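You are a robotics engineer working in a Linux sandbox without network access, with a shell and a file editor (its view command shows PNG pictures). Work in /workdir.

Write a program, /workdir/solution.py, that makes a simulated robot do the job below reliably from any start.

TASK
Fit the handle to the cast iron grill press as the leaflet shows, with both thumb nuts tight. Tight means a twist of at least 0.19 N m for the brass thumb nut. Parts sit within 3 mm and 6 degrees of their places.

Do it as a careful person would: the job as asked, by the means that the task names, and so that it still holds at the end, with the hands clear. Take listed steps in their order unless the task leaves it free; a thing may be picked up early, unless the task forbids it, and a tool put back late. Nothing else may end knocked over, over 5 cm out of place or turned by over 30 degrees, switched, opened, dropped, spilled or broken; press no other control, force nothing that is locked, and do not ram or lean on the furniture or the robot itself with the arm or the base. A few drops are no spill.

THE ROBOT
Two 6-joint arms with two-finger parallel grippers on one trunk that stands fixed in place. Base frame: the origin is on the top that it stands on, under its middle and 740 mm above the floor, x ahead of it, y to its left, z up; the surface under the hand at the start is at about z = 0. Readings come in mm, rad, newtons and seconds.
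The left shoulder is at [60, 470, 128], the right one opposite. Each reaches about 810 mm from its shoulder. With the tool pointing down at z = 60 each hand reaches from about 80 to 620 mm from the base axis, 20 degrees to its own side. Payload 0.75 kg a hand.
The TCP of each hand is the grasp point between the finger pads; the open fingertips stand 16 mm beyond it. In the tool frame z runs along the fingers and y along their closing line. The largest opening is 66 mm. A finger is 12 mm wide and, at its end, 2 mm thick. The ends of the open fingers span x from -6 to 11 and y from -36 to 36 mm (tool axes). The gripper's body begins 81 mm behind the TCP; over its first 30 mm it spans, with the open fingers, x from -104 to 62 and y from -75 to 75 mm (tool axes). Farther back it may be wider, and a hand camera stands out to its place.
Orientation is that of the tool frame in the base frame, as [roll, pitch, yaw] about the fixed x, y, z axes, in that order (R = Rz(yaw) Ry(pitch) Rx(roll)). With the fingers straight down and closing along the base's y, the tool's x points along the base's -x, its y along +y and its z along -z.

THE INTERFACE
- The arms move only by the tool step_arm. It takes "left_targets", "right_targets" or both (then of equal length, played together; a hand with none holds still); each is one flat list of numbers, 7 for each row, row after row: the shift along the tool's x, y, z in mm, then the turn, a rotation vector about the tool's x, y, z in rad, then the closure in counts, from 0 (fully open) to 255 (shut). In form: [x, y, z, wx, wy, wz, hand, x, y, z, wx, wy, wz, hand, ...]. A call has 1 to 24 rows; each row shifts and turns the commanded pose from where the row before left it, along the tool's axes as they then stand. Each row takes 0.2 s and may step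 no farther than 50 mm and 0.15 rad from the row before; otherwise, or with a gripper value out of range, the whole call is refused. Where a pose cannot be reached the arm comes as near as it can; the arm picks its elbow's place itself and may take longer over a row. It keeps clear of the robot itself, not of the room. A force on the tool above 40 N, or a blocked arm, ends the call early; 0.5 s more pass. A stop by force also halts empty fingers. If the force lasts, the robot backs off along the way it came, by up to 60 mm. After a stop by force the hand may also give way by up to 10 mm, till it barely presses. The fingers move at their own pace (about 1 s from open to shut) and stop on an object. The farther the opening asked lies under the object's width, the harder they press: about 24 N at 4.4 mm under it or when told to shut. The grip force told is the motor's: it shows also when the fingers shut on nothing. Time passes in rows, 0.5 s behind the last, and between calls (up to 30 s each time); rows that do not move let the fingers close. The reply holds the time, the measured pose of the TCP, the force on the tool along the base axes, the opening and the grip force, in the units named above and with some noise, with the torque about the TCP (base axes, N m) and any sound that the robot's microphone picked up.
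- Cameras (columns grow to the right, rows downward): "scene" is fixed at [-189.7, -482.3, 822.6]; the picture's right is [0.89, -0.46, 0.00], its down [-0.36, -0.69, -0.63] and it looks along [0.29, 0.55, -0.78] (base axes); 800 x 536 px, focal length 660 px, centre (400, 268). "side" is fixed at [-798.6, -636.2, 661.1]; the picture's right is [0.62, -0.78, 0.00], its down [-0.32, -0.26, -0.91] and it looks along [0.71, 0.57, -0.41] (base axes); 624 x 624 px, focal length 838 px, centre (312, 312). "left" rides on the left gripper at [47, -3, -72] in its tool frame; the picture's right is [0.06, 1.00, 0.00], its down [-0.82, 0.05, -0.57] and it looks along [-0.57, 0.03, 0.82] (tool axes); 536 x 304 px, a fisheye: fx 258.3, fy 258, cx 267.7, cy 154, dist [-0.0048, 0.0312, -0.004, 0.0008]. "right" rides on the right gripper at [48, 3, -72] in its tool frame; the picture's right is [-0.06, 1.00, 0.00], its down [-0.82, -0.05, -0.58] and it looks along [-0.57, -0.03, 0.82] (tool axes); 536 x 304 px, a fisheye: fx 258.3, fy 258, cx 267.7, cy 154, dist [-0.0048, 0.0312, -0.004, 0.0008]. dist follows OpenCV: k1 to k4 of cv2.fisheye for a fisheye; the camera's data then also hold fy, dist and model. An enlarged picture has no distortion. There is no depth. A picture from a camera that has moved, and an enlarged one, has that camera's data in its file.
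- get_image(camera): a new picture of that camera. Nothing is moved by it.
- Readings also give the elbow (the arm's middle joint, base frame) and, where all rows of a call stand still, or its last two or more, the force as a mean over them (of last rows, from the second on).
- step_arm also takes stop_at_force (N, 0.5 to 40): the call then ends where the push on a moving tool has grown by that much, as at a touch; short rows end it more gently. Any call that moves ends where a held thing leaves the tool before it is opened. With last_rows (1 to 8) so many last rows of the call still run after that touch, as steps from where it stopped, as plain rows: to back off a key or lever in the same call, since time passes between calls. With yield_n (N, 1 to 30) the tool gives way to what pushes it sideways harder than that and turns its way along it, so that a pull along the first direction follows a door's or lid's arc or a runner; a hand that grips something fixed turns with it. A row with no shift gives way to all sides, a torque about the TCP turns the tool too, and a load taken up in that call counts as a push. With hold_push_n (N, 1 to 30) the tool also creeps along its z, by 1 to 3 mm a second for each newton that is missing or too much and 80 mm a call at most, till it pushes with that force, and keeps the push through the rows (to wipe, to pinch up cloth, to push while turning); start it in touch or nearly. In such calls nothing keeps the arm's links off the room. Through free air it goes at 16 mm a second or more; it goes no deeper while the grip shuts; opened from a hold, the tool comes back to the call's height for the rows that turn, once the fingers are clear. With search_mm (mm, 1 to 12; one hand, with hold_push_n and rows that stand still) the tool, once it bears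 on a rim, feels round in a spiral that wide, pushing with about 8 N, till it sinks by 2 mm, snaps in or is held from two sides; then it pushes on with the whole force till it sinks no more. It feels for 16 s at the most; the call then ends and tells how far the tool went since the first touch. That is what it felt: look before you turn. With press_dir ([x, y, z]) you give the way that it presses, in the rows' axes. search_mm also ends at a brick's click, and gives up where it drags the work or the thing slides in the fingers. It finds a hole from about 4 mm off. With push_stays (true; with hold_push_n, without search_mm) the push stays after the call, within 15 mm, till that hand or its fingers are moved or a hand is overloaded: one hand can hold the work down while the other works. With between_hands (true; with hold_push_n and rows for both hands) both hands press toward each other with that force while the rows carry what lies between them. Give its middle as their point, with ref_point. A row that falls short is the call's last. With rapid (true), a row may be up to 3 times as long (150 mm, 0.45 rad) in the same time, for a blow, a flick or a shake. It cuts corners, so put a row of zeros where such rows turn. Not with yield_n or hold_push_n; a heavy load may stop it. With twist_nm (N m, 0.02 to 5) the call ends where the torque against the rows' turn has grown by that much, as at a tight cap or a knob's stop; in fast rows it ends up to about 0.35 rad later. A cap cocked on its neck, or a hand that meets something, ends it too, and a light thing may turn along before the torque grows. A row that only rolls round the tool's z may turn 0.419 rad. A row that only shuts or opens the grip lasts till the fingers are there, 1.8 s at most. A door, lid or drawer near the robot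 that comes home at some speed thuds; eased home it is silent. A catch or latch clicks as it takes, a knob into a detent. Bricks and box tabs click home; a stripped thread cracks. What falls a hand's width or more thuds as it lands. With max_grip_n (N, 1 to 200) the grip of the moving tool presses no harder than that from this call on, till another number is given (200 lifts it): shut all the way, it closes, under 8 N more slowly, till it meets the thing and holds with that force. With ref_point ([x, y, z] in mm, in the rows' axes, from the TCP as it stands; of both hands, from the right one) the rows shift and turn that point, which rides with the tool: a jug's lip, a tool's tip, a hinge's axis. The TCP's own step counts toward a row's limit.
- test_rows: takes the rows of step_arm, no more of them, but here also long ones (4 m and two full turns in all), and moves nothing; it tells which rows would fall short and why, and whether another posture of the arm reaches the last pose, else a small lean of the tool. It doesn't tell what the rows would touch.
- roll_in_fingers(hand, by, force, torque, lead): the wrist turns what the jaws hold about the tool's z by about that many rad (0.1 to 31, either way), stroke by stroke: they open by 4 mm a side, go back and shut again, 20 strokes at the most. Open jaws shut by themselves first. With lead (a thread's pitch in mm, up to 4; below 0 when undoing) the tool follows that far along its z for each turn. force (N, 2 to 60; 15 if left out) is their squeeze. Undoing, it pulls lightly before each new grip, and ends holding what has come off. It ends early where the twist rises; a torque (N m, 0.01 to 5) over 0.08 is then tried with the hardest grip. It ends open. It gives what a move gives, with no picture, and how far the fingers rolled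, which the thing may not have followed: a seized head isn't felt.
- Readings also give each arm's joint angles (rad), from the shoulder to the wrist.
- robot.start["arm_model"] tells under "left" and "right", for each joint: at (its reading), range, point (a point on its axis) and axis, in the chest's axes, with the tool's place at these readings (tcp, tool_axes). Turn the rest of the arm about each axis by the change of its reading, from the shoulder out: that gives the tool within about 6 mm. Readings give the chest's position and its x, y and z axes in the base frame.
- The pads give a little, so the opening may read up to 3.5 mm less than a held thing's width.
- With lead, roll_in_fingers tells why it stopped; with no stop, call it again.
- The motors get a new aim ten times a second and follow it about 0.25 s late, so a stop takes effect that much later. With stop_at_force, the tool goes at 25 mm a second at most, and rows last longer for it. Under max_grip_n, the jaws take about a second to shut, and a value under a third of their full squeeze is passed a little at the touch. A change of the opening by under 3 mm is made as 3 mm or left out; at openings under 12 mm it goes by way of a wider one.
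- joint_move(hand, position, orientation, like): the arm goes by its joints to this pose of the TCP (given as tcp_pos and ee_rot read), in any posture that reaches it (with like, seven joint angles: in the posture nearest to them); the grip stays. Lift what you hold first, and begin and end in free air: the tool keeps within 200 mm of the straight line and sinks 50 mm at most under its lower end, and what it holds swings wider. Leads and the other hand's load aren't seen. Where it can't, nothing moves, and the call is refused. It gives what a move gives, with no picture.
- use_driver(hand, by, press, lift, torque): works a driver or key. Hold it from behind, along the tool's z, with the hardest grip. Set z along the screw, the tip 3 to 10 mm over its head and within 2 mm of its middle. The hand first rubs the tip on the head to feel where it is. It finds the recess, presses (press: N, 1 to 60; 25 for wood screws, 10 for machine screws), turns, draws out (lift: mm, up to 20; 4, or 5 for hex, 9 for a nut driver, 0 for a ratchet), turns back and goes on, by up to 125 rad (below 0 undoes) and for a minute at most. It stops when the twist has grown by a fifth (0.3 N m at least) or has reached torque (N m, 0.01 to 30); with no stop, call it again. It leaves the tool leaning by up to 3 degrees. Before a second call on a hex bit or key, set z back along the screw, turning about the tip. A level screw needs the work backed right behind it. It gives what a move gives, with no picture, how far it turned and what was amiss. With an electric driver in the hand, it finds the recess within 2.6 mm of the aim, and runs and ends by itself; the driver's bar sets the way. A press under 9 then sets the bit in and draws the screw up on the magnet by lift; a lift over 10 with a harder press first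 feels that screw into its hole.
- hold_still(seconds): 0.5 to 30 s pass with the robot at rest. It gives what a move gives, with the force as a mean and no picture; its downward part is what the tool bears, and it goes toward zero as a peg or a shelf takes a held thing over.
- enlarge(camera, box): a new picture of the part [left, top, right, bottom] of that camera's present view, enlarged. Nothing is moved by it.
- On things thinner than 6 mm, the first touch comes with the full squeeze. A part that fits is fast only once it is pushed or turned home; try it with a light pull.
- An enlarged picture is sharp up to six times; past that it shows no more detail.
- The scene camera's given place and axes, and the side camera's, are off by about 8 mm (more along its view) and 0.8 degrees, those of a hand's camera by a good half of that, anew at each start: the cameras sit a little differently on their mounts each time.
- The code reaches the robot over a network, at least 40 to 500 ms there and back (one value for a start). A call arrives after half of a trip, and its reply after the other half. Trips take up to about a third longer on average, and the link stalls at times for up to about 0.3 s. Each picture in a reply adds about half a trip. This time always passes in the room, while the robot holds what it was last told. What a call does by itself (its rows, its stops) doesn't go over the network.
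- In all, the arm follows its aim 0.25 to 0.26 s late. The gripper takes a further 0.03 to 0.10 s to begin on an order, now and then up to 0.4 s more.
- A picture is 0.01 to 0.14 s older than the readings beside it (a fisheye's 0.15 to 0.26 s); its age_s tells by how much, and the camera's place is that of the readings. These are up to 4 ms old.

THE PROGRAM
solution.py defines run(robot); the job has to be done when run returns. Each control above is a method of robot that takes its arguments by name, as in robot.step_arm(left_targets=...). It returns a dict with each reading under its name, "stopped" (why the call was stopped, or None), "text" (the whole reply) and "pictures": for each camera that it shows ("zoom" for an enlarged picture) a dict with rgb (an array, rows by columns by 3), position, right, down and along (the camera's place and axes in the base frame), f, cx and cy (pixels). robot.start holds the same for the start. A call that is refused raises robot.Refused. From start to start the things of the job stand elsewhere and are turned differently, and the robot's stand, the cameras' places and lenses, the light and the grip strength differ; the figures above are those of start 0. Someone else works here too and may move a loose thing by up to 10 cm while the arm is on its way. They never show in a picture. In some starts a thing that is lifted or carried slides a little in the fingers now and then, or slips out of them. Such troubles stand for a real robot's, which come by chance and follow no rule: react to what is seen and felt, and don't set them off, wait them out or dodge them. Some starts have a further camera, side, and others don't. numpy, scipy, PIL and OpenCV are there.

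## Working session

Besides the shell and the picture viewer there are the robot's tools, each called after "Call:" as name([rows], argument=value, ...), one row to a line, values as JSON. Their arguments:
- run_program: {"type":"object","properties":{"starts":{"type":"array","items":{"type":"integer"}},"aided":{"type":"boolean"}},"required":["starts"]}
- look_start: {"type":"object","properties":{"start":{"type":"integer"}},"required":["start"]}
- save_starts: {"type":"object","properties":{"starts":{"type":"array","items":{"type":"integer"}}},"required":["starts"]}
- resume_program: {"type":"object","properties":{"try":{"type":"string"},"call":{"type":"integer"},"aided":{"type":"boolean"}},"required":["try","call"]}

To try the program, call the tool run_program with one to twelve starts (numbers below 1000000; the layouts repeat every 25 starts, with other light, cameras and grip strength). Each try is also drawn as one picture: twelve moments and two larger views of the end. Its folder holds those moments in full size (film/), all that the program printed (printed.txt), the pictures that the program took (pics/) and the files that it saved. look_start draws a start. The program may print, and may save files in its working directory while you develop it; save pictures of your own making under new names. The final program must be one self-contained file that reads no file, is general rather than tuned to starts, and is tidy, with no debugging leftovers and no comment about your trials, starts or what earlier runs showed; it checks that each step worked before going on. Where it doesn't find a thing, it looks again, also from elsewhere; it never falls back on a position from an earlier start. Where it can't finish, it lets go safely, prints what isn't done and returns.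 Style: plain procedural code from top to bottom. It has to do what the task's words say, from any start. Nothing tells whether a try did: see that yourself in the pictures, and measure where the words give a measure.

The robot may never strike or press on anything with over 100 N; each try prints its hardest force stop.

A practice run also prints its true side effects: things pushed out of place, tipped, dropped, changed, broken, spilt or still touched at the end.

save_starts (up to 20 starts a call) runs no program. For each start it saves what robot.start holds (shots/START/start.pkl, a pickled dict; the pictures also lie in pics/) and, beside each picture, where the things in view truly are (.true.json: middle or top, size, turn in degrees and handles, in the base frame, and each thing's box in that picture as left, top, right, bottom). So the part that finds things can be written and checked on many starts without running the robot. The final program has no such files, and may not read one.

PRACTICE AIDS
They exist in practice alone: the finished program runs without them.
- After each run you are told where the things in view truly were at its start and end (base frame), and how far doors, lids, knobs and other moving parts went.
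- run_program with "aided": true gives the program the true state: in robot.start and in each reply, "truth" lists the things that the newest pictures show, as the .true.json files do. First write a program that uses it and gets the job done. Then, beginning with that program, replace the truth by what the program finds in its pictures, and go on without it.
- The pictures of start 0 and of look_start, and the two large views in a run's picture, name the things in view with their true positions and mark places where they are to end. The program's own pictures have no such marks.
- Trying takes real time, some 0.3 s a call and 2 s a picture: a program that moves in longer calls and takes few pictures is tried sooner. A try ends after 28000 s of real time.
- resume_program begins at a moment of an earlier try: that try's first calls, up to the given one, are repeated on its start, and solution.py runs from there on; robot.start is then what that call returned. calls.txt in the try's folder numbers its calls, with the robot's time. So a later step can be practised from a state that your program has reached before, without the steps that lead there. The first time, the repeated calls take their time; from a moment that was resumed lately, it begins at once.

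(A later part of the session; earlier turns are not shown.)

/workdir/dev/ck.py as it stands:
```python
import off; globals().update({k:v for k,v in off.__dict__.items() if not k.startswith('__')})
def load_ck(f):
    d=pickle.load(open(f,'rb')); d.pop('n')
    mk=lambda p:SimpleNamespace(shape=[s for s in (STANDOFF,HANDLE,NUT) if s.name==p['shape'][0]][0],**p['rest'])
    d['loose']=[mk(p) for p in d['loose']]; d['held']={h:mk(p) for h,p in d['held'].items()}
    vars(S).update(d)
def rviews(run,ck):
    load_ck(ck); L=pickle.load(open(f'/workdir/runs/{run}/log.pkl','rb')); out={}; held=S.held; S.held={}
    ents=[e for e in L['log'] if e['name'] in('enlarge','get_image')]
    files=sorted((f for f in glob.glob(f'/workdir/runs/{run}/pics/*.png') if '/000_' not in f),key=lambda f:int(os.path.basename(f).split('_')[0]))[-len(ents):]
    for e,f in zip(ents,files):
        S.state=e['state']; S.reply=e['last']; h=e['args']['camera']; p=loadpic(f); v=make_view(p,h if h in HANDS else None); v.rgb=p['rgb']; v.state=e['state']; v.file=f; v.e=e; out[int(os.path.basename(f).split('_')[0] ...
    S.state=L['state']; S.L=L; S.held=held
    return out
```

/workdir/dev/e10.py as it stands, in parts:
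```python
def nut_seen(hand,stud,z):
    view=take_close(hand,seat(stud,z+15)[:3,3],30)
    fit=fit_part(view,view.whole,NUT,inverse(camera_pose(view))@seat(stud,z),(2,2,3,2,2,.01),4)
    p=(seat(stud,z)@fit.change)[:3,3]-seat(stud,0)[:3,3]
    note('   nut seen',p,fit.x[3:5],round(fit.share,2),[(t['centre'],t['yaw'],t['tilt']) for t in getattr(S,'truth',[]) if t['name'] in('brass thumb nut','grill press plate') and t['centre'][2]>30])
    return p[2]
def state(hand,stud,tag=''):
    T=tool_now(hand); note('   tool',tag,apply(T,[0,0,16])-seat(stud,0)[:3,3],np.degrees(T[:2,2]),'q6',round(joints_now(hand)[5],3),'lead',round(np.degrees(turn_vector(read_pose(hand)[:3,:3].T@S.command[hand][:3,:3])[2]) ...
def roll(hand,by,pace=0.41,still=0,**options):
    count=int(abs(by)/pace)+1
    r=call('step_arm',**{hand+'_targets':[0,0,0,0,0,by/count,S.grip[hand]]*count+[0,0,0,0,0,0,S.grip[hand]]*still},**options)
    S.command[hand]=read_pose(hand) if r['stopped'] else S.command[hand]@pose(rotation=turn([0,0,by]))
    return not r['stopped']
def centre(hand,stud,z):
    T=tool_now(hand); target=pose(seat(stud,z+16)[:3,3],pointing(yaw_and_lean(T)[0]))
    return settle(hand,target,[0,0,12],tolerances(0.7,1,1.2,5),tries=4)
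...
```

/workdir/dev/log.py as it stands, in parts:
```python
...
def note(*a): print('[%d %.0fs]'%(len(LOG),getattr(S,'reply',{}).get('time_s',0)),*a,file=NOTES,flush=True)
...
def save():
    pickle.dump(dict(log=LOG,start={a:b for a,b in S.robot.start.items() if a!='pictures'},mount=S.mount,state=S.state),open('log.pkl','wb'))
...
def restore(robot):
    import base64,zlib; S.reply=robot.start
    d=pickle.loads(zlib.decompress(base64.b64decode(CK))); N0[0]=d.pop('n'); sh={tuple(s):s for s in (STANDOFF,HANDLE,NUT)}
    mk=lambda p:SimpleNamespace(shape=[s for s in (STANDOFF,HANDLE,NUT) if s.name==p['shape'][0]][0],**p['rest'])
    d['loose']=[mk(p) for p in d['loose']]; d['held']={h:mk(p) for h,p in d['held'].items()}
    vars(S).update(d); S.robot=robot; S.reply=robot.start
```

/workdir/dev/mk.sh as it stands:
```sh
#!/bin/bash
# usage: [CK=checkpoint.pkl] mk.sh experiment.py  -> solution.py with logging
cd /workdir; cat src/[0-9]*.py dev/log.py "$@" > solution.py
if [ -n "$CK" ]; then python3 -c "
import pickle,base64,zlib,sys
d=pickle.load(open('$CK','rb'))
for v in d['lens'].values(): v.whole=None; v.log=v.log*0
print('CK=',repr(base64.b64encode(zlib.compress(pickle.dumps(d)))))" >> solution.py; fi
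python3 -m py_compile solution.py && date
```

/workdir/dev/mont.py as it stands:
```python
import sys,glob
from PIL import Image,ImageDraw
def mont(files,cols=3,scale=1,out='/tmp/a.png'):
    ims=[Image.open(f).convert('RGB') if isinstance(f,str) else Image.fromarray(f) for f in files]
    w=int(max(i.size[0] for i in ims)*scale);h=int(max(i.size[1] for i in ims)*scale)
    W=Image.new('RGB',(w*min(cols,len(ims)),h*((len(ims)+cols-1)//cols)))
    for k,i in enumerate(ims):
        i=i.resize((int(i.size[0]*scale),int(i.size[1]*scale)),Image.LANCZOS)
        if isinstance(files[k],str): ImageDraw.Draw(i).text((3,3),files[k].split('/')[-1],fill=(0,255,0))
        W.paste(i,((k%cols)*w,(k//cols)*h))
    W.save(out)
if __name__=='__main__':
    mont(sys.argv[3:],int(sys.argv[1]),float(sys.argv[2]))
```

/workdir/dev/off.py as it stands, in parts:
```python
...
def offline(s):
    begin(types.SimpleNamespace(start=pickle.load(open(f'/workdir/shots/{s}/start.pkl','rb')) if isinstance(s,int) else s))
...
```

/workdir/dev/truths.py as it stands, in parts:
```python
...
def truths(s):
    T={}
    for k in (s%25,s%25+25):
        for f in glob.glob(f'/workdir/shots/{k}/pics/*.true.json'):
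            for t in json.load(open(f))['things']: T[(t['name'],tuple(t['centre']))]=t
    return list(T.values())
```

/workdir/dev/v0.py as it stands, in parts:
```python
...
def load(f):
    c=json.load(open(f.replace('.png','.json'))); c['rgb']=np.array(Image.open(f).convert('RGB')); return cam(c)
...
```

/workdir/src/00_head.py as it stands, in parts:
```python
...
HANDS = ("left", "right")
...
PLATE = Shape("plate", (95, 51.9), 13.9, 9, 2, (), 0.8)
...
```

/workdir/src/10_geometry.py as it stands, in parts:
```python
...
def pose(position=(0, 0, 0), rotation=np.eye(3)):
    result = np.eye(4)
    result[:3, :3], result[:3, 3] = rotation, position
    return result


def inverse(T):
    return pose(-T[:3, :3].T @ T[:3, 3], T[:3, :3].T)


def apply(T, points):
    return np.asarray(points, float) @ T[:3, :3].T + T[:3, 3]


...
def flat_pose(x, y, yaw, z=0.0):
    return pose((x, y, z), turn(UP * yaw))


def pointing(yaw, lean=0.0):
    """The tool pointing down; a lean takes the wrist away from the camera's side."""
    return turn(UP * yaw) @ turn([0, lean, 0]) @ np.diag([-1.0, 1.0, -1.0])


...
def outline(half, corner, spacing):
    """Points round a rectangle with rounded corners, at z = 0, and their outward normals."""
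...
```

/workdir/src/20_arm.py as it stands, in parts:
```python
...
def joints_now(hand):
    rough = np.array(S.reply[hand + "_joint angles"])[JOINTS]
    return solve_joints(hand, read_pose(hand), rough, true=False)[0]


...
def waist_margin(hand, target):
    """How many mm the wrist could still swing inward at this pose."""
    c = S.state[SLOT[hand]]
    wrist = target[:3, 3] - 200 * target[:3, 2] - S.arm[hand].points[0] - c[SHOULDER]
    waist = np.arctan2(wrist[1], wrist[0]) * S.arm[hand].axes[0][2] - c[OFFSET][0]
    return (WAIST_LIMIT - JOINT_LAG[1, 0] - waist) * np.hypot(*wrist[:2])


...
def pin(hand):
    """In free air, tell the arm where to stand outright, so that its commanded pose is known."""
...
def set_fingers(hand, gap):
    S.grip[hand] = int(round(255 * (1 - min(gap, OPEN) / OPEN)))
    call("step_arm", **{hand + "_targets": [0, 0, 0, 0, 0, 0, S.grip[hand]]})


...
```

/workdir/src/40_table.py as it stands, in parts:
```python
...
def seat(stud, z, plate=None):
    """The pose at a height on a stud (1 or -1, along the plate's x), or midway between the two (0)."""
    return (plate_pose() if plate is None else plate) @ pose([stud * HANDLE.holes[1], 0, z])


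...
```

Call:
resume_program(try="018_start12", call=213, aided=true)

```text
start 12: the program ran to its end; ended at 525 s after 77 calls; force stops 0; side effects: none; picture: runs/019_start12/film.png
truly, at the start (base frame, mm): grill press plate middle [208.0, -57.0, 44.0], turned -71.0 degrees; wooden press handle middle [206.0, 188.0, 15.0], turned -86.0 degrees; steel standoff middle [278.0, 163.0, 18.0], turned 174.0 degrees; steel standoff middle [143.0, 100.0, 22.0], turned -176.0 degrees; brass thumb nut middle [204.0, -217.0, 12.0], turned -179.0 degrees; brass thumb nut middle [127.0, -264.0, 12.0], turned -128.0 degrees; grill press leaflet middle [439.0, -43.0, 133.0], turned -89.0 degrees; press handle tray middle [171.0, 185.0, 7.0], turned -86.0 degrees; press nut tray middle [182.0, -268.0, 7.0], turned -95.0 degrees
truly, at the end (base frame, mm): grill press plate middle [208.0, -57.0, 44.0], turned -71.0 degrees; wooden press handle middle [207.0, -57.0, 63.0], turned -72.0 degrees; steel standoff middle [193.0, -12.0, 34.0], turned -178.0 degrees; steel standoff middle [223.0, -103.0, 34.0], turned -99.0 degrees; brass thumb nut middle [204.0, -217.0, 12.0], turned -179.0 degrees; brass thumb nut middle [223.0, -103.0, 81.0], turned -158.0 degrees; press nut tray middle [182.0, -268.0, 7.0], turned -95.0 degrees; grill press leaflet middle [439.0, -43.0, 133.0], turned -89.0 degrees; press handle tray middle [171.0, 185.0, 7.0], turned -86.0 degrees
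```

```bash
cd /workdir; cat runs/019_start12/notes.txt | cut -c1-170
```

```text
[1 398s]    tool  [-3.42 -0.   89.84] [ 0.87 -0.59] q6 1.062 lead 0.17 [0.0, 0.5, -0.9] [0.0, 0.0, -0.06] 32.8 0.1
[2 398s]    nut seen [-0.55 -0.16 79.81] [-0.89 -0.09] 0.79 [([208.0, -57.0, 44.0], -71.0, 0), ([224.0, -102.0, 87.0], -133.0, 0)]
[3 401s]    tool back [-2.67 -0.1  90.13] [ 1.07 -0.59] q6 -2.785 lead -0.57 [0.6, 1.1, -0.4] [0.06, -0.05, -0.05] 32.8 0.0
[4 403s] centre 0.7678345713999698
[4 403s]    tool centred [ 0.03 -0.14 81.26] [-0.4  -0.83] q6 -2.807 lead 0.18 [0.4, 0.6, -0.8] [-0.04, 0.06, 0.0] 32.8 0.0
[5 404s]    tool shut [ 0.23 -0.24 81.36] [-0.4  -0.83] q6 -2.807 lead 0.18 [0.1, -1.1, -0.2] [0.02, 0.0, -0.04] 21.9 33.3
[6 410s]    tool turned [ 0.25 -0.63 80.76] [-0.36 -0.77] q6 2.783 lead 0.73 [1.7, 1.0, -0.2] [-0.11, 0.1, 0.1] 21.9 33.4
[8 415s]    tool back [ 0.14 -0.2  81.17] [-0.39 -0.71] q6 -2.792 lead -0.42 [-0.9, -0.6, -0.6] [0.11, -0.05, 0.0] 32.9 0.0
[9 415s]    nut seen [ 1.21 -0.16 79.2 ] [0.64 0.14] 0.86 [([208.0, -57.0, 44.0], -71.0, 0), ([224.0, -102.0, 87.0], -95.0, 0)]
[9 415s] centre 0.6755674754778296
[9 415s]    tool centred [ 0.14 -0.2  81.17] [-0.39 -0.71] q6 -2.792 lead -0.42 [-0.9, -0.6, -0.6] [0.11, -0.05, 0.0] 32.9 0.0
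[10 417s]    tool shut [ 0.47 -0.08 81.27] [-0.3  -0.63] q6 -2.796 lead -0.19 [0.6, 0.2, -0.1] [-0.08, 0.0, -0.01] 22.0 33.1
[11 420s]    tool turned [ 0.08 -0.23 80.76] [-0.21 -0.79] q6 2.795 lead 0.54 [0.8, 1.5, 0.5] [-0.03, 0.06, 0.09] 21.9 33.0
[13 425s]    tool back [ 0.51  0.82 80.97] [-0.12 -0.59] q6 -2.785 lead -0.79 [0.8, 1.3, -0.5] [0.05, -0.02, -0.03] 32.9 0.1
[14 425s]    nut seen [ 1.11 -0.26 77.95] [ 0.89 -0.14] 0.8 [([208.0, -57.0, 44.0], -71.0, 0), ([224.0, -102.0, 86.0], -58.0, 0)]
[17 430s] centre 0.8669073740993252
[17 430s]    tool centred [-0.18 -0.27 80.35] [-0.41 -0.96] q6 -2.78 lead -0.18 [-3.0, -3.6, -1.1] [0.06, -0.07, -0.07] 32.9 0.1
[18 431s]    tool shut [ 0.02 -0.37 80.45] [-0.41 -0.96] q6 -2.78 lead -0.18 [-2.2, -3.2, -1.3] [0.07, -0.02, 0.0] 22.3 33.4
[19 437s]    tool turned [ 0.23 -0.57 79.95] [-0.42 -0.95] q6 2.806 lead 0.54 [-0.6, -3.2, -0.7] [0.13, -0.01, 0.14] 21.9 32.9
[21 442s]    tool back [ 0.97 -0.24 80.06] [-0.3  -0.83] q6 -2.776 lead -0.81 [0.6, 0.2, 0.0] [-0.05, -0.01, -0.03] 32.9 0.1
[22 442s]    nut seen [ 0.75 -0.33 77.22] [0.48 0.09] 0.79 [([208.0, -57.0, 44.0], -71.0, 0), ([224.0, -102.0, 85.0], -23.0, 0)]
[25 447s] centre 0.9214912446278687
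[25 447s]    tool centred [-0.02  0.24 78.76] [-0.62 -0.91] q6 -2.777 lead -0.03 [0.0, -0.6, -0.9] [0.09, -0.09, -0.05] 32.9 0.1
[26 448s]    tool shut [ 0.59  0.04 78.76] [-0.62 -0.91] q6 -2.778 lead -0.03 [0.7, 0.0, -0.7] [-0.13, 0.01, -0.02] 22.0 32.8
[27 453s]    tool turned [ 0.28  0.05 78.37] [-0.66 -0.87] q6 2.812 lead 0.51 [-0.8, -1.8, 0.3] [0.11, 0.1, 0.11] 21.9 33.2
[29 457s]    tool back [ 0.9   0.25 78.56] [-0.57 -0.87] q6 -2.78 lead -0.93 [0.2, -0.1, -0.8] [0.07, -0.02, -0.05] 32.9 0.0
[30 457s]    nut seen [ 0.93 -0.21 75.95] [0.38 0.17] 0.83 [([208.0, -57.0, 44.0], -71.0, 0), ([224.0, -102.0, 84.0], 12.0, 0)]
[31 459s] centre 1.0657918895136669
[31 459s]    tool centred [-0.05 -0.39 78.86] [-0.75 -1.03] q6 -2.774 lead -0.18 [1.0, 0.8, 0.3] [-0.12, -0.01, -0.06] 32.9 0.1
[32 460s]    tool shut [ 0.05 -0.29 78.86] [-0.75 -1.03] q6 -2.774 lead -0.18 [0.0, 0.5, 0.5] [-0.09, 0.02, 0.0] 22.2 33.0
[33 465s]    tool turned [ 0.23 -0.27 78.47] [-0.86 -0.96] q6 2.814 lead 0.36 [0.2, 0.6, 0.5] [-0.07, 0.16, 0.06] 21.9 32.7
[35 470s]    tool back [ 0.41 -0.25 78.67] [-0.93 -0.91] q6 -2.785 lead -0.88 [-0.5, -0.3, -0.7] [0.03, 0.05, -0.06] 32.9 0.0
[36 470s]    nut seen [ 1.   -0.12 75.52] [ 0.79 -0.06] 0.83 [([208.0, -57.0, 44.0], -71.0, 0), ([224.0, -102.0, 83.0], 48.0, 0)]
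[37 471s] centre 1.0049537184231045
[37 471s]    tool centred [ 0.56  0.29 78.68] [-0.78 -0.75] q6 -2.778 lead -0.01 [0.3, 0.3, -0.1] [-0.1, 0.01, 0.06] 32.9 0.1
[38 473s]    tool shut [ 0.68  0.51 78.68] [-0.7  -0.67] q6 -2.778 lead -0.01 [0.7, 3.2, 0.1] [-0.07, 0.03, 0.01] 22.0 32.7
[39 477s]    tool turned [ 0.09  0.54 78.3 ] [-1.1  -0.59] q6 2.809 lead 0.42 [-0.1, 0.1, -0.3] [-0.02, 0.12, 0.09] 21.9 32.6
[41 481s]    tool back [ 0.18  0.31 78.49] [-1.13 -0.71] q6 -2.788 lead -0.86 [0.7, 1.3, 0.2] [-0.05, 0.07, -0.1] 32.9 0.2
[42 481s]    nut seen [ 0.78 -0.02 74.76] [0.41 0.13] 0.84 [([208.0, -57.0, 44.0], -71.0, 0), ([223.0, -102.0, 82.0], 84.0, 0)]
[43 483s] centre 1.0143318481468406
[43 483s]    tool centred [ 0.2   0.43 78.6 ] [-1.04 -0.63] q6 -2.794 lead 0.06 [0.0, 1.2, -0.1] [-0.12, 0.01, -0.01] 32.9 0.1
[44 484s]    tool shut [ 0.4   0.33 78.6 ] [-1.04 -0.63] q6 -2.795 lead 0.06 [-0.2, 0.0, 0.1] [-0.19, -0.05, 0.0] 22.0 32.8
[44 484s] CHECKPOINT near call 257
[45 492s]    tool slow [-0.28 -0.71 78.1 ] [-1.36 -0.82] q6 -0.055 lead 0.45 [-0.7, -3.1, 0.1] [0.13, -0.05, 0.1] 21.9 33.0
[46 495s]    <step_arm> ['stopped in row 12 (right hand): the torque grew by the amount asked; the commanded pose is now the measured one'] stopped in row 12 (right hand)
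[46 495s]    tool slow [-0.91  0.03 78.41] [-1.49 -0.7 ] q6 1.244 lead 0.0 [0.7, -1.3, 0.7] [0.16, -0.14, -0.22] 21.9 32.8
[47 495s]    nut seen [-0.65 -0.01 74.12] [-1.03  0.56] 0.8 [([208.0, -57.0, 44.0], -71.0, 0), ([223.0, -102.0, 81.0], -151.0, 0)]
[47 495s] CHECKPOINT seated call 260
[48 497s]    tool step [-0.75 -0.02 78.39] [-1.21 -0.84] q6 1.268 lead 1.13 [1.3, 2.6, 1.4] [-0.14, 0.11, 0.22] 21.9 32.6
[49 497s]    nut seen [-0.82  0.05 74.38] [-1.39  0.14] 0.82 [([208.0, -57.0, 44.0], -71.0, 0), ([223.0, -102.0, 81.0], -152.0, 0)]
[50 499s]    tool step [-0.96 -0.01 78.39] [-1.27 -0.81] q6 1.302 lead 1.48 [0.1, -1.6, 0.3] [0.05, -0.07, 0.32] 21.9 33.0
[51 499s]    nut seen [-1.13  0.17 74.52] [-1.89  0.26] 0.77 [([208.0, -57.0, 44.0], -71.0, 0), ([223.0, -102.0, 81.0], -152.0, 0)]
[52 501s]    tool step [-1.07  0.11 78.4 ] [-1.34 -0.73] q6 1.339 lead 1.6 [0.5, -0.3, 0.4] [0.15, -0.08, 0.3] 21.9 33.5
[53 501s]    nut seen [-0.54 -0.12 73.94] [-0.99  0.22] 0.75 [([208.0, -57.0, 44.0], -71.0, 0), ([223.0, -102.0, 81.0], -154.0, 0)]
[54 503s]    tool step [-1.09  0.12 78.41] [-1.41 -0.69] q6 1.376 lead 1.65 [1.5, 2.5, 4.9] [-0.19, 0.09, 0.36] 22.0 33.5
[55 503s]    nut seen [-0.67  0.26 74.22] [-0.98  0.57] 0.82 [([208.0, -57.0, 44.0], -71.0, 0), ([223.0, -102.0, 81.0], -155.0, 0)]
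[56 505s]    tool step [-1.38  0.12 78.31] [-1.37 -0.69] q6 1.42 lead 1.48 [-0.1, -0.7, 0.1] [0.34, -0.05, 0.3] 22.1 32.5
[57 505s]    nut seen [-0.82  0.07 74.07] [-1.02  0.29] 0.78 [([208.0, -57.0, 44.0], -71.0, 0), ([223.0, -102.0, 81.0], -156.0, 0)]
[58 507s]    tool step [-1.6   0.34 78.31] [-1.44 -0.66] q6 1.457 lead 1.65 [0.1, 0.3, 0.2] [0.07, -0.07, 0.29] 22.2 32.6
[59 507s]    nut seen [-0.63  0.   73.88] [-0.96  0.34] 0.77 [([208.0, -57.0, 44.0], -71.0, 0), ([223.0, -102.0, 81.0], -156.0, 0)]
[60 509s]    tool step [-2.    0.53 78.41] [-1.41 -0.66] q6 1.501 lead 1.54 [-0.8, -1.1, 0.1] [0.15, 0.03, 0.28] 22.3 33.2
[61 509s]    nut seen [-0.77  0.24 74.23] [-1.32  0.68] 0.8 [([208.0, -57.0, 44.0], -71.0, 0), ([223.0, -102.0, 81.0], -157.0, 0)]
[62 511s]    tool step [-2.32  0.71 78.41] [-1.48 -0.75] q6 1.543 lead 1.42 [0.2, 0.3, -0.3] [0.22, 0.0, 0.27] 22.4 33.3
[63 511s]    nut seen [-0.92  0.05 74.18] [-1.41  0.5 ] 0.78 [([208.0, -57.0, 44.0], -71.0, 0), ([223.0, -102.0, 81.0], -157.0, 0)]
[64 513s]    tool step [-2.7   0.73 78.31] [-1.4  -0.65] q6 1.586 lead 1.3 [-0.1, 1.2, 0.2] [-0.12, 0.16, 0.25] 22.4 33.0
[65 513s]    nut seen [-1.1   0.22 74.08] [-1.07  1.  ] 0.82 [([208.0, -57.0, 44.0], -71.0, 0), ([223.0, -102.0, 81.0], -158.0, 0)]
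[66 515s]    tool step [-3.04  1.16 78.32] [-1.58 -0.56] q6 1.626 lead 1.25 [-0.3, 2.4, -0.3] [0.02, -0.04, 0.1] 22.2 33.0
[67 515s]    nut seen [-1.11  0.17 74.35] [-1.44  0.87] 0.77 [([208.0, -57.0, 44.0], -71.0, 0), ([223.0, -102.0, 81.0], -158.0, 0)]
[68 517s]    tool step [-3.35  1.48 78.33] [-1.64 -0.52] q6 1.662 lead 1.43 [-1.6, -2.5, -0.9] [0.23, -0.04, 0.19] 22.1 33.0
[69 517s]    nut seen [-0.64  0.05 73.93] [-1.08  0.34] 0.74 [([208.0, -57.0, 44.0], -71.0, 0), ([223.0, -103.0, 81.0], -158.0, 0)]
[70 518s]    tool step [-3.67  1.69 78.34] [-1.71 -0.47] q6 1.709 lead 1.03 [-1.3, -1.2, -0.3] [0.22, -0.06, 0.06] 21.8 33.4
[71 518s]    nut seen [-0.36 -0.53 73.72] [-0.64  0.2 ] 0.8 [([208.0, -57.0, 44.0], -71.0, 0), ([223.0, -103.0, 81.0], -158.0, 0)]
[72 520s]    tool step [-3.96  2.3  78.43] [-1.64 -0.45] q6 1.744 lead 1.42 [-0.1, 3.2, 0.9] [0.01, 0.08, 0.09] 21.6 32.7
[73 520s]    nut seen [-0.29 -0.62 73.84] [-0.56  0.1 ] 0.78 [([208.0, -57.0, 44.0], -71.0, 0), ([223.0, -103.0, 81.0], -158.0, 0)]
[74 522s]    tool step [-4.16  2.62 78.44] [-1.67 -0.36] q6 1.784 lead 1.43 [-0.9, 3.1, 0.3] [-0.01, 0.02, 0.12] 21.4 33.2
[75 522s]    nut seen [-0.18 -0.54 73.88] [-0.41  0.16] 0.79 [([208.0, -57.0, 44.0], -71.0, 0), ([223.0, -103.0, 81.0], -158.0, 0)]
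[76 524s]    tool open [-2.24  1.15 78.32] [-1.6  -0.62] q6 1.79 lead 0.9 [0.2, 0.7, -0.2] [0.06, -0.01, 0.02] 32.5 0.0
[77 524s]    nut seen [-0.53 -0.33 73.8 ] [-0.62  0.84] 0.81 [([208.0, -57.0, 44.0], -71.0, 0), ([223.0, -103.0, 81.0], -158.0, 0)]
```

```bash
cd /workdir && python3 - <<'EOF'
import pickle,glob,numpy as np
for f in sorted(glob.glob('runs/*/log.pkl')):
    L=pickle.load(open(f,'rb'))
    try:
        for h in('left','right'):
            g=[(e['r'].get(h+'_grasp_force',0),e['r'].get(h+'_finger_gap')) for e in L['log'] if e['r'].get(h+'_grasp_force',0)>5]
            if g: print(f,h,np.median(np.array(g),0),np.array(g).max(0))
    except Exception as e: print(f,e)
L=pickle.load(open('runs/019_start12/log.pkl','rb'))
print([t for t in L['log'][-1]['r']['truth'] if 'nut' in t['name']])
print(L['log'][-4]['r']['text'])
EOF
cat > dev/e11.py <<'EOF'
def run(robot):
    import traceback
    try:
        restore(robot); hand='right'
        for z,pace,tq in ((78,.04,.15),(78,.04,.2),(78,.04,.25),(78,.04,.3),(78,.04,.35),(78,.1,.35),(75.5,.04,.35),(75.5,.04,.45),(81,.04,.35)):
            set_fingers(hand,33); pin(hand); roll(hand,0.3-joints_now(hand)[5]); centre(hand,1,z); set_fingers(hand,0); state(hand,1,'shut'); nut_seen(hand,1,74)
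            ok=roll(hand,0.6,pace=pace,twist_nm=tq); state(hand,1,'%s %s %s'%(z,pace,tq)); nut_seen(hand,1,74)
        set_fingers(hand,33); state(hand,1,'open'); nut_seen(hand,1,74)
    except Exception: note(traceback.format_exc()); print(traceback.format_exc()[-400:])
    save()
EOF
CK=runs/019_start12/ck_seated.pkl dev/mk.sh dev/e10.py dev/e11.py
```

```text
runs/004_start0/log.pkl left [18.7  0. ] [18.7  0. ]
runs/004_start0/log.pkl right [19.1  0. ] [19.1  0. ]
runs/011_start16/log.pkl left [26.05  0.  ] [33.3 21. ]
runs/011_start16/log.pkl right [32.8 21.9] [33.2 21.9]
runs/011_start17/log.pkl left [33.1  21.85] [33.6 29.1]
runs/011_start17/log.pkl right [25.6  0. ] [26.5  0. ]
runs/014_start1/log.pkl left [24.  14.6] [24.8 14.8]
runs/014_start12/log.pkl left [33.1 14.4] [33.7 14.4]
runs/015_start1/log.pkl left [23.6 14.6] [24.8 29.1]
runs/015_start12/log.pkl left [32.9 29. ] [33.6 29. ]
runs/017_start12/log.pkl left [32.85 29.  ] [33.6 29. ]
runs/017_start12/log.pkl right [32.8 21.8] [33.  21.8]
runs/018_start12/log.pkl right [32.8 21.8] [33.4 21.8]
runs/019_start12/log.pkl right [33.  21.9] [33.5 22.4]
[{'name': 'brass thumb nut', 'centre': [204.0, -217.0, 12.0], 'size': [24.0, 23.0, 15.0], 'yaw': -179.0, 'tilt': 0, 'foot_top_z': [4.0, 19.0]}, {'name': 'brass thumb nut', 'centre': [223.0, -103.0, 81.0], 'size': [24.0, 23.0, 15.0], 'yaw': -158.0, 'tilt': 0, 'foot_top_z': [74.0, 89.0]}, {'name': 'press nut tray', 'centre': [182.0, -268.0, 7.0], 'size': [150.0, 170.0, 14.0], 'yaw': -95.0, 'tilt': 0, 'foot_top_z': [0.0, 14.0]}]
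time_s: 522.3
left_tcp_pos: [243.3, 422.3, 247.4]
left_ee_rot: [3.105, 0.016, 3.105]
left_force: [0.7, 0.0, -0.1]
left_mean force: [0.31, 0.02, -0.02]
left_torque: [-0.01, -0.01, -0.01]
left_finger_gap: 39.0
left_grasp_force: 0.0
left_joint angles: [0.297, -0.564, 0.0, 2.023, -0.04, 1.679, 0.255]
left_elbow: [-45.0, 502.1, 413.0]
right_tcp_pos: [222.3, -102.8, 94.6]
right_ee_rot: [-3.109, 0.0, 2.505]
right_force: [-0.9, 3.1, 0.3]
right_mean force: [-0.93, 2.7, -0.32]
right_torque: [-0.01, 0.02, 0.12]
right_finger_gap: 21.4
right_grasp_force: 33.2
right_joint angles: [1.15, 0.241, 0.0, 1.71, 0.009, 1.223, 1.782]
right_elbow: [113.1, -351.9, 405.1]
right joints allow a turn about the tool's z of: [1.222, -4.712]
chest position: [0.1, 0.1, 128.0]
chest axes: [[1.0, 0.0, 0.0], [0.0, 1.0, 0.0], [0.0, 0.0, 1.0]]
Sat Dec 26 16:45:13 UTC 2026
```

Call:
resume_program(try="019_start12", call=260, aided=true)

```text
start 12: the program ran to its end; ended at 599 s after 72 calls; force stops 0; side effects: none; picture: runs/020_start12/film.png
truly, at the start (base frame, mm): grill press plate middle [208.0, -57.0, 44.0], turned -71.0 degrees; wooden press handle middle [206.0, 188.0, 15.0], turned -86.0 degrees; steel standoff middle [278.0, 163.0, 18.0], turned 174.0 degrees; steel standoff middle [143.0, 100.0, 22.0], turned -176.0 degrees; brass thumb nut middle [204.0, -217.0, 12.0], turned -179.0 degrees; brass thumb nut middle [127.0, -264.0, 12.0], turned -128.0 degrees; grill press leaflet middle [439.0, -43.0, 133.0], turned -89.0 degrees; press handle tray middle [171.0, 185.0, 7.0], turned -86.0 degrees; press nut tray middle [182.0, -268.0, 7.0], turned -95.0 degrees
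truly, at the end (base frame, mm): grill press plate middle [208.0, -57.0, 44.0], turned -71.0 degrees; wooden press handle middle [207.0, -56.0, 63.0], turned -72.0 degrees; steel standoff middle [193.0, -12.0, 34.0], turned -177.0 degrees; steel standoff middle [223.0, -102.0, 34.0], turned -99.0 degrees; brass thumb nut middle [204.0, -217.0, 12.0], turned -179.0 degrees; brass thumb nut middle [223.0, -102.0, 81.0], turned -165.0 degrees; press nut tray middle [182.0, -268.0, 7.0], turned -95.0 degrees; grill press leaflet middle [439.0, -43.0, 133.0], turned -89.0 degrees; press handle tray middle [171.0, 185.0, 7.0], turned -86.0 degrees
```

```bash
cd /workdir; cat runs/020_start12/notes.txt | cut -c1-170
```

```text
[7 505s]    tool shut [ 0.54  0.04 78.36] [-0.41 -0.87] q6 0.323 lead 0.04 [1.2, 3.7, 1.0] [-0.16, -0.01, 0.03] 22.8 33.0
[8 505s]    nut seen [-0.77 -1.14 74.03] [-1.05 -0.88] 0.79 [([208.0, -57.0, 44.0], -71.0, 0), ([223.0, -102.0, 81.0], -151.0, 0)]
[9 508s]    <step_arm> ['stopped in row 10 (right hand): the torque grew by the amount asked; the commanded pose is now the measured one'] stopped in row 10 (right hand):
[9 508s]    tool 78 0.04 0.15 [ 0.63  0.04 78.46] [-0.46 -0.89] q6 0.631 lead 0.0 [-0.4, -1.4, -0.1] [0.1, -0.09, -0.24] 21.8 33.1
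[10 508s]    nut seen [-0.78 -0.53 74.08] [-1.01 -0.35] 0.83 [([208.0, -57.0, 44.0], -71.0, 0), ([223.0, -102.0, 81.0], -152.0, 0)]
[15 514s]    tool shut [ 0.41  0.17 78.57] [-0.57 -0.8 ] q6 0.316 lead 0.03 [2.3, 2.5, -0.5] [-0.15, 0.01, 0.1] 22.8 33.3
[16 514s]    nut seen [-0.84 -1.18 74.5 ] [-1.16 -0.84] 0.82 [([208.0, -57.0, 44.0], -71.0, 0), ([223.0, -102.0, 81.0], -152.0, 0)]
[17 520s]    <step_arm> ['stopped in row 13 (right hand): the torque grew by the amount asked; the commanded pose is now the measured one'] stopped in row 13 (right hand)
[17 520s]    tool 78 0.04 0.2 [ 0.23 -0.13 78.67] [-0.48 -0.8 ] q6 0.745 lead 0.0 [-1.3, -0.5, 0.3] [0.08, -0.11, -0.09] 21.9 32.6
[18 520s]    nut seen [-0.97 -0.38 74.2 ] [-1.12 -0.13] 0.73 [([208.0, -57.0, 44.0], -71.0, 0), ([223.0, -102.0, 81.0], -157.0, 0)]
[22 525s]    tool shut [ 0.22  0.08 78.87] [-0.51 -0.76] q6 0.306 lead -0.16 [2.3, 1.5, 0.2] [-0.12, 0.06, 0.05] 22.7 33.5
[23 525s]    nut seen [-0.92 -0.74 74.13] [-0.8  -0.54] 0.81 [([208.0, -57.0, 44.0], -71.0, 0), ([223.0, -102.0, 81.0], -157.0, 0)]
[24 530s]    <step_arm> ['stopped in row 14 (right hand): the torque grew by the amount asked; the commanded pose is now the measured one'] stopped in row 14 (right hand)
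[24 530s]    tool 78 0.04 0.25 [ 0.11 -0.13 78.87] [-0.54 -0.8 ] q6 0.773 lead 0.0 [-0.2, -0.3, -0.1] [0.17, -0.11, -0.1] 22.0 32.9
[25 530s]    nut seen [-0.91 -0.52 74.12] [-1.46 -0.4 ] 0.76 [([208.0, -57.0, 44.0], -71.0, 0), ([223.0, -102.0, 81.0], -157.0, 0)]
[29 535s]    tool shut [-0.02 -0.12 78.97] [-0.67 -0.76] q6 0.306 lead -0.19 [2.0, 2.2, 0.3] [-0.13, 0.01, -0.12] 22.7 32.9
[30 535s]    nut seen [-0.82 -0.81 73.89] [-1.22 -0.55] 0.83 [([208.0, -57.0, 44.0], -71.0, 0), ([223.0, -102.0, 81.0], -157.0, 0)]
[31 541s]    <step_arm> ['stopped in row 15 (right hand): the torque grew by the amount asked; the commanded pose is now the measured one'] stopped in row 15 (right hand)
[31 541s]    tool 78 0.04 0.3 [-0.33 -0.34 79.07] [-0.71 -0.84] q6 0.805 lead 0.0 [-1.2, -1.0, -0.5] [0.12, -0.09, -0.05] 22.0 33.2
[32 541s]    nut seen [-1.1  -0.6  74.32] [-1.66 -0.21] 0.75 [([208.0, -57.0, 44.0], -71.0, 0), ([223.0, -102.0, 81.0], -158.0, 0)]
[37 548s]    tool shut [ 0.94  0.55 78.39] [-0.53 -0.51] q6 0.312 lead 0.02 [1.8, 2.9, 2.3] [-0.22, 0.01, 0.04] 22.7 32.6
[38 548s]    nut seen [-0.72 -0.55 73.83] [-0.97 -0.36] 0.79 [([208.0, -57.0, 44.0], -71.0, 0), ([223.0, -102.0, 81.0], -158.0, 0)]
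[39 554s]    tool 78 0.04 0.35 [-0.42 -0.32 78.38] [-0.66 -0.76] q6 0.896 lead 1.0 [0.7, -1.9, -0.4] [0.1, -0.01, 0.47] 22.2 33.1
[40 554s]    nut seen [-0.89 -0.22 74.17] [-1.21 -0.03] 0.77 [([208.0, -57.0, 44.0], -71.0, 0), ([223.0, -102.0, 81.0], -161.0, 0)]
[44 559s]    tool shut [ 0.11 -0.09 78.68] [-0.6  -0.68] q6 0.309 lead -0.48 [-0.3, -0.2, 0.4] [-0.06, -0.1, -0.08] 22.6 33.2
[45 559s]    nut seen [-0.78 -0.45 74.01] [-0.95 -0.4 ] 0.76 [([208.0, -57.0, 44.0], -71.0, 0), ([223.0, -102.0, 81.0], -161.0, 0)]
[46 562s]    <step_arm> ['stopped in row 6 (right hand): the torque grew by the amount asked; the commanded pose is now the measured one'] stopped in row 6 (right hand): 
[46 562s]    tool 78 0.1 0.35 [-0.21 -0.32 78.57] [-0.63 -0.76] q6 0.877 lead 0.0 [-0.3, -1.5, -0.2] [0.18, -0.11, -0.03] 22.1 33.2
[47 562s]    nut seen [-1.04 -0.11 74.07] [-1.07 -0.03] 0.8 [([208.0, -57.0, 44.0], -71.0, 0), ([223.0, -102.0, 81.0], -162.0, 0)]
[52 569s]    tool shut [ 0.82  0.62 76.  ] [-0.26 -0.22] q6 0.314 lead 0.11 [1.6, 2.7, 1.6] [-0.18, 0.04, 0.04] 22.6 33.1
[53 569s]    nut seen [-1.04 -0.54 74.09] [-0.9  -0.62] 0.79 [([208.0, -57.0, 44.0], -71.0, 0), ([223.0, -102.0, 81.0], -162.0, 0)]
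[54 575s]    tool 75.5 0.04 0.35 [-0.01 -0.06 75.88] [-0.31 -0.5 ] q6 0.897 lead 1.19 [0.0, -2.1, 1.6] [0.11, 0.1, 0.44] 22.1 32.7
[55 575s]    nut seen [-0.78 -0.39 73.83] [-0.94 -0.39] 0.7 [([208.0, -57.0, 44.0], -71.0, 0), ([223.0, -102.0, 81.0], -163.0, 0)]
[59 580s]    tool shut [ 0.41  0.21 76.  ] [-0.28 -0.26] q6 0.303 lead -0.05 [0.4, 0.6, -0.5] [-0.13, -0.02, -0.08] 22.3 32.9
[60 580s]    nut seen [-0.8  -0.54 74.05] [-0.91 -0.81] 0.79 [([208.0, -57.0, 44.0], -71.0, 0), ([223.0, -102.0, 81.0], -163.0, 0)]
[61 585s]    tool 75.5 0.04 0.45 [ 0.44 -0.14 75.98] [-0.14 -0.4 ] q6 0.883 lead 1.2 [1.9, 1.4, 0.7] [0.02, 0.05, 0.45] 22.0 33.0
[62 585s]    nut seen [-0.6  -0.19 73.85] [-0.9  -0.23] 0.72 [([208.0, -57.0, 44.0], -71.0, 0), ([223.0, -102.0, 81.0], -164.0, 0)]
[67 592s]    tool shut [ 0.62  0.54 80.72] [0.14 0.22] q6 0.302 lead -0.06 [1.3, 2.1, 0.4] [-0.17, 0.03, -0.01] 22.2 32.6
[68 592s]    nut seen [-0.77 -0.56 73.9 ] [-1.16 -0.4 ] 0.83 [([208.0, -57.0, 44.0], -71.0, 0), ([223.0, -102.0, 81.0], -164.0, 0)]
[69 597s]    tool 81 0.04 0.35 [ 0.53 -0.1  80.71] [0.2  0.11] q6 0.886 lead 0.91 [1.1, 0.0, 1.5] [0.05, 0.03, 0.43] 21.9 33.0
[70 597s]    nut seen [-1.04 -0.39 73.95] [-1.44 -0.04] 0.77 [([208.0, -57.0, 44.0], -71.0, 0), ([223.0, -102.0, 81.0], -165.0, 0)]
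[71 599s]    tool open [ 0.53  0.24 80.72] [0.21 0.23] q6 0.896 lead 0.28 [1.9, 2.9, 0.4] [-0.09, 0.04, 0.07] 32.9 0.2
[72 599s]    nut seen [-1.03 -0.14 74.11] [-1.22  0.07] 0.76 [([208.0, -57.0, 44.0], -71.0, 0), ([223.0, -102.0, 81.0], -165.0, 0)]
```

```bash
cd /workdir && cat > /tmp/t.py <<'EOF'
import sys; sys.path.insert(0,'/workdir/dev')
from ck import *
offline(0)
for s in range(25):
    T=truths(s); P=[t for t in T if 'plate' in t['name']][0]; L=[t for t in T if 'leaflet' in t['name']][0]
    pl=flat_pose(*P['centre'][:2],np.radians(P['yaw'])); b=np.radians(L['yaw']+90); foot=flat_pose(L['centre'][0]-96.5/np.cos(b),L['centre'][1],b)
    pts=apply(pl,outline(PLATE.half,PLATE.corner,5)[0]); room=-apply(inverse(foot),pts)[:,0].max()
    o=''
    for st in (1,-1):
        p=seat(st,95,pl)[:3,3]; m=[waist_margin(h,pose(p,pointing(0))) for h in HANDS]
        o+=f' stud {p[:2].round()} L {m[0]:4.0f} R {m[1]:4.0f} best {max(m):4.0f} |'
    c=pose(seat(0,70,pl)[:3,3],pointing(0))
    print(s,P['centre'][:2],P['yaw'],o,'centre L %3.0f'%waist_margin('left',c),'leaflet room %3.0f'%room, round(np.degrees(b)))
EOF
python3 /tmp/t.py
```

```text
0 [167.0, -26.0] -88.0  stud [169. -74.] L  -24 R   11 best   11 | stud [165.  22.] L   -5 R  -15 best   -5 | centre L -14 leaflet room  52 -10
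1 [193.0, -34.0] -93.0  stud [190. -82.] L   -5 R   34 best   34 | stud [196.  14.] L   23 R   16 best   23 | centre L   9 leaflet room  33 3
2 [137.0, -47.0] -89.0  stud [138. -95.] L  -59 R  -14 best  -14 | stud [136.   1.] L  -38 R  -39 best  -38 | centre L -49 leaflet room  79 -5
3 [137.0, -65.0] -80.0  stud [ 145. -112.] L  -56 R   -3 best   -3 | stud [129. -18.] L  -50 R  -41 best  -41 | centre L -53 leaflet room  66 3
4 [118.0, -16.0] -91.0  stud [117. -64.] L  -72 R  -41 best  -41 | stud [119.  32.] L  -48 R  -63 best  -48 | centre L -60 leaflet room  60 -4
5 [142.0, 24.0] -91.0  stud [141. -24.] L  -39 R  -28 best  -28 | stud [143.  72.] L  -15 R  -49 best  -15 | centre L -27 leaflet room  83 3
6 [131.0, -61.0] -84.0  stud [ 136. -109.] L  -64 R  -12 best  -12 | stud [126. -13.] L  -51 R  -45 best  -45 | centre L -58 leaflet room  62 -3
7 [165.0, -45.0] -65.0  stud [185. -89.] L  -12 R   31 best   31 | stud [145.  -1.] L  -30 R  -30 best  -30 | centre L -21 leaflet room  46 -4
8 [148.0, -47.0] -106.0  stud [135. -93.] L  -62 R  -17 best  -17 | stud [161.  -1.] L  -14 R  -14 best  -14 | centre L -38 leaflet room  26 -1
9 [167.0, -32.0] -95.0  stud [163. -80.] L  -31 R    7 best    7 | stud [171.  16.] L   -0 R   -8 best   -0 | centre L -16 leaflet room  41 5
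10 [179.0, -51.0] -79.0  stud [188. -98.] L  -11 R   36 best   36 | stud [170.  -4.] L   -6 R   -5 best   -5 | centre L  -9 leaflet room  41 8
11 [138.0, -72.0] -97.0  stud [ 132. -120.] L  -71 R  -14 best  -14 | stud [144. -24.] L  -37 R  -25 best  -25 | centre L -54 leaflet room  72 5
12 [208.0, -57.0] -71.0  stud [ 224. -102.] L   22 R   72 best   72 | stud [192. -12.] L   14 R   19 best   19 | centre L  18 leaflet room  60 1
13 [144.0, -50.0] -86.0  stud [147. -98.] L  -51 R   -4 best   -4 | stud [141.  -2.] L  -34 R  -33 best  -33 | centre L -43 leaflet room  72 2
14 [175.0, -40.0] -119.0  stud [152. -82.] L  -43 R   -4 best   -4 | stud [198.   2.] L   23 R   22 best   23 | centre L -10 leaflet room  34 -1
15 [140.0, -68.0] -80.0  stud [ 148. -115.] L  -54 R    1 best    1 | stud [132. -21.] L  -48 R  -38 best  -38 | centre L -51 leaflet room  77 1
16 [177.0, -34.0] -80.0  stud [185. -81.] L  -10 R   29 best   29 | stud [169.  13.] L   -4 R  -10 best   -4 | centre L  -7 leaflet room  66 5
17 [263.0, -32.0] 91.0  stud [262.  16.] L   88 R   81 best   88 | stud [264. -80.] L   67 R  106 best  106 | centre L  78 leaflet room  72 -10
18 [147.0, -53.0] -113.0  stud [128. -97.] L  -69 R  -23 best  -23 | stud [166.  -9.] L  -12 R   -7 best   -7 | centre L -40 leaflet room  54 6
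19 [131.0, -44.0] -101.0  stud [122. -91.] L  -74 R  -30 best  -30 | stud [140.   3.] L  -34 R  -35 best  -34 | centre L -54 leaflet room  58 11Traceback (most recent call last):
  File "/tmp/t.py", line 5, in <module>
    T=truths(s); P=[t for t in T if 'plate' in t['name']][0]; L=[t for t in T if 'leaflet' in t['name']][0]
                                                                ~~~~~~~~~~~~~~~~~~~~~~~~~~~~~~~~~~~~~~~~^^^
IndexError: list index out of range
```

```bash
cd /workdir && python3 - <<'EOF'
import glob
from PIL import Image
import sys; sys.path.insert(0,'dev')
from mont import mont
print(glob.glob('runs/017_start12/film/*'))
im=Image.open(sorted(glob.glob('runs/017_start12/film/*'))[1]); print(im.size)
im.crop((400,50,760,350)).resize((1080,900),Image.LANCZOS).save('/tmp/a.png')
EOF
```

```text
['runs/017_start12/film/03_320s.png', 'runs/017_start12/film/09_376s.png', 'runs/017_start12/film/11_389s.png', 'runs/017_start12/film/05_337s.png', 'runs/017_start12/film/02_301s.png', 'runs/017_start12/film/08_357s.png', 'runs/017_start12/film/10_376s.png', 'runs/017_start12/film/01_301s.png', 'runs/017_start12/film/07_357s.png', 'runs/017_start12/film/04_320s.png', 'runs/017_start12/film/00_285s.png', 'runs/017_start12/film/06_337s.png']
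(640, 400)
```

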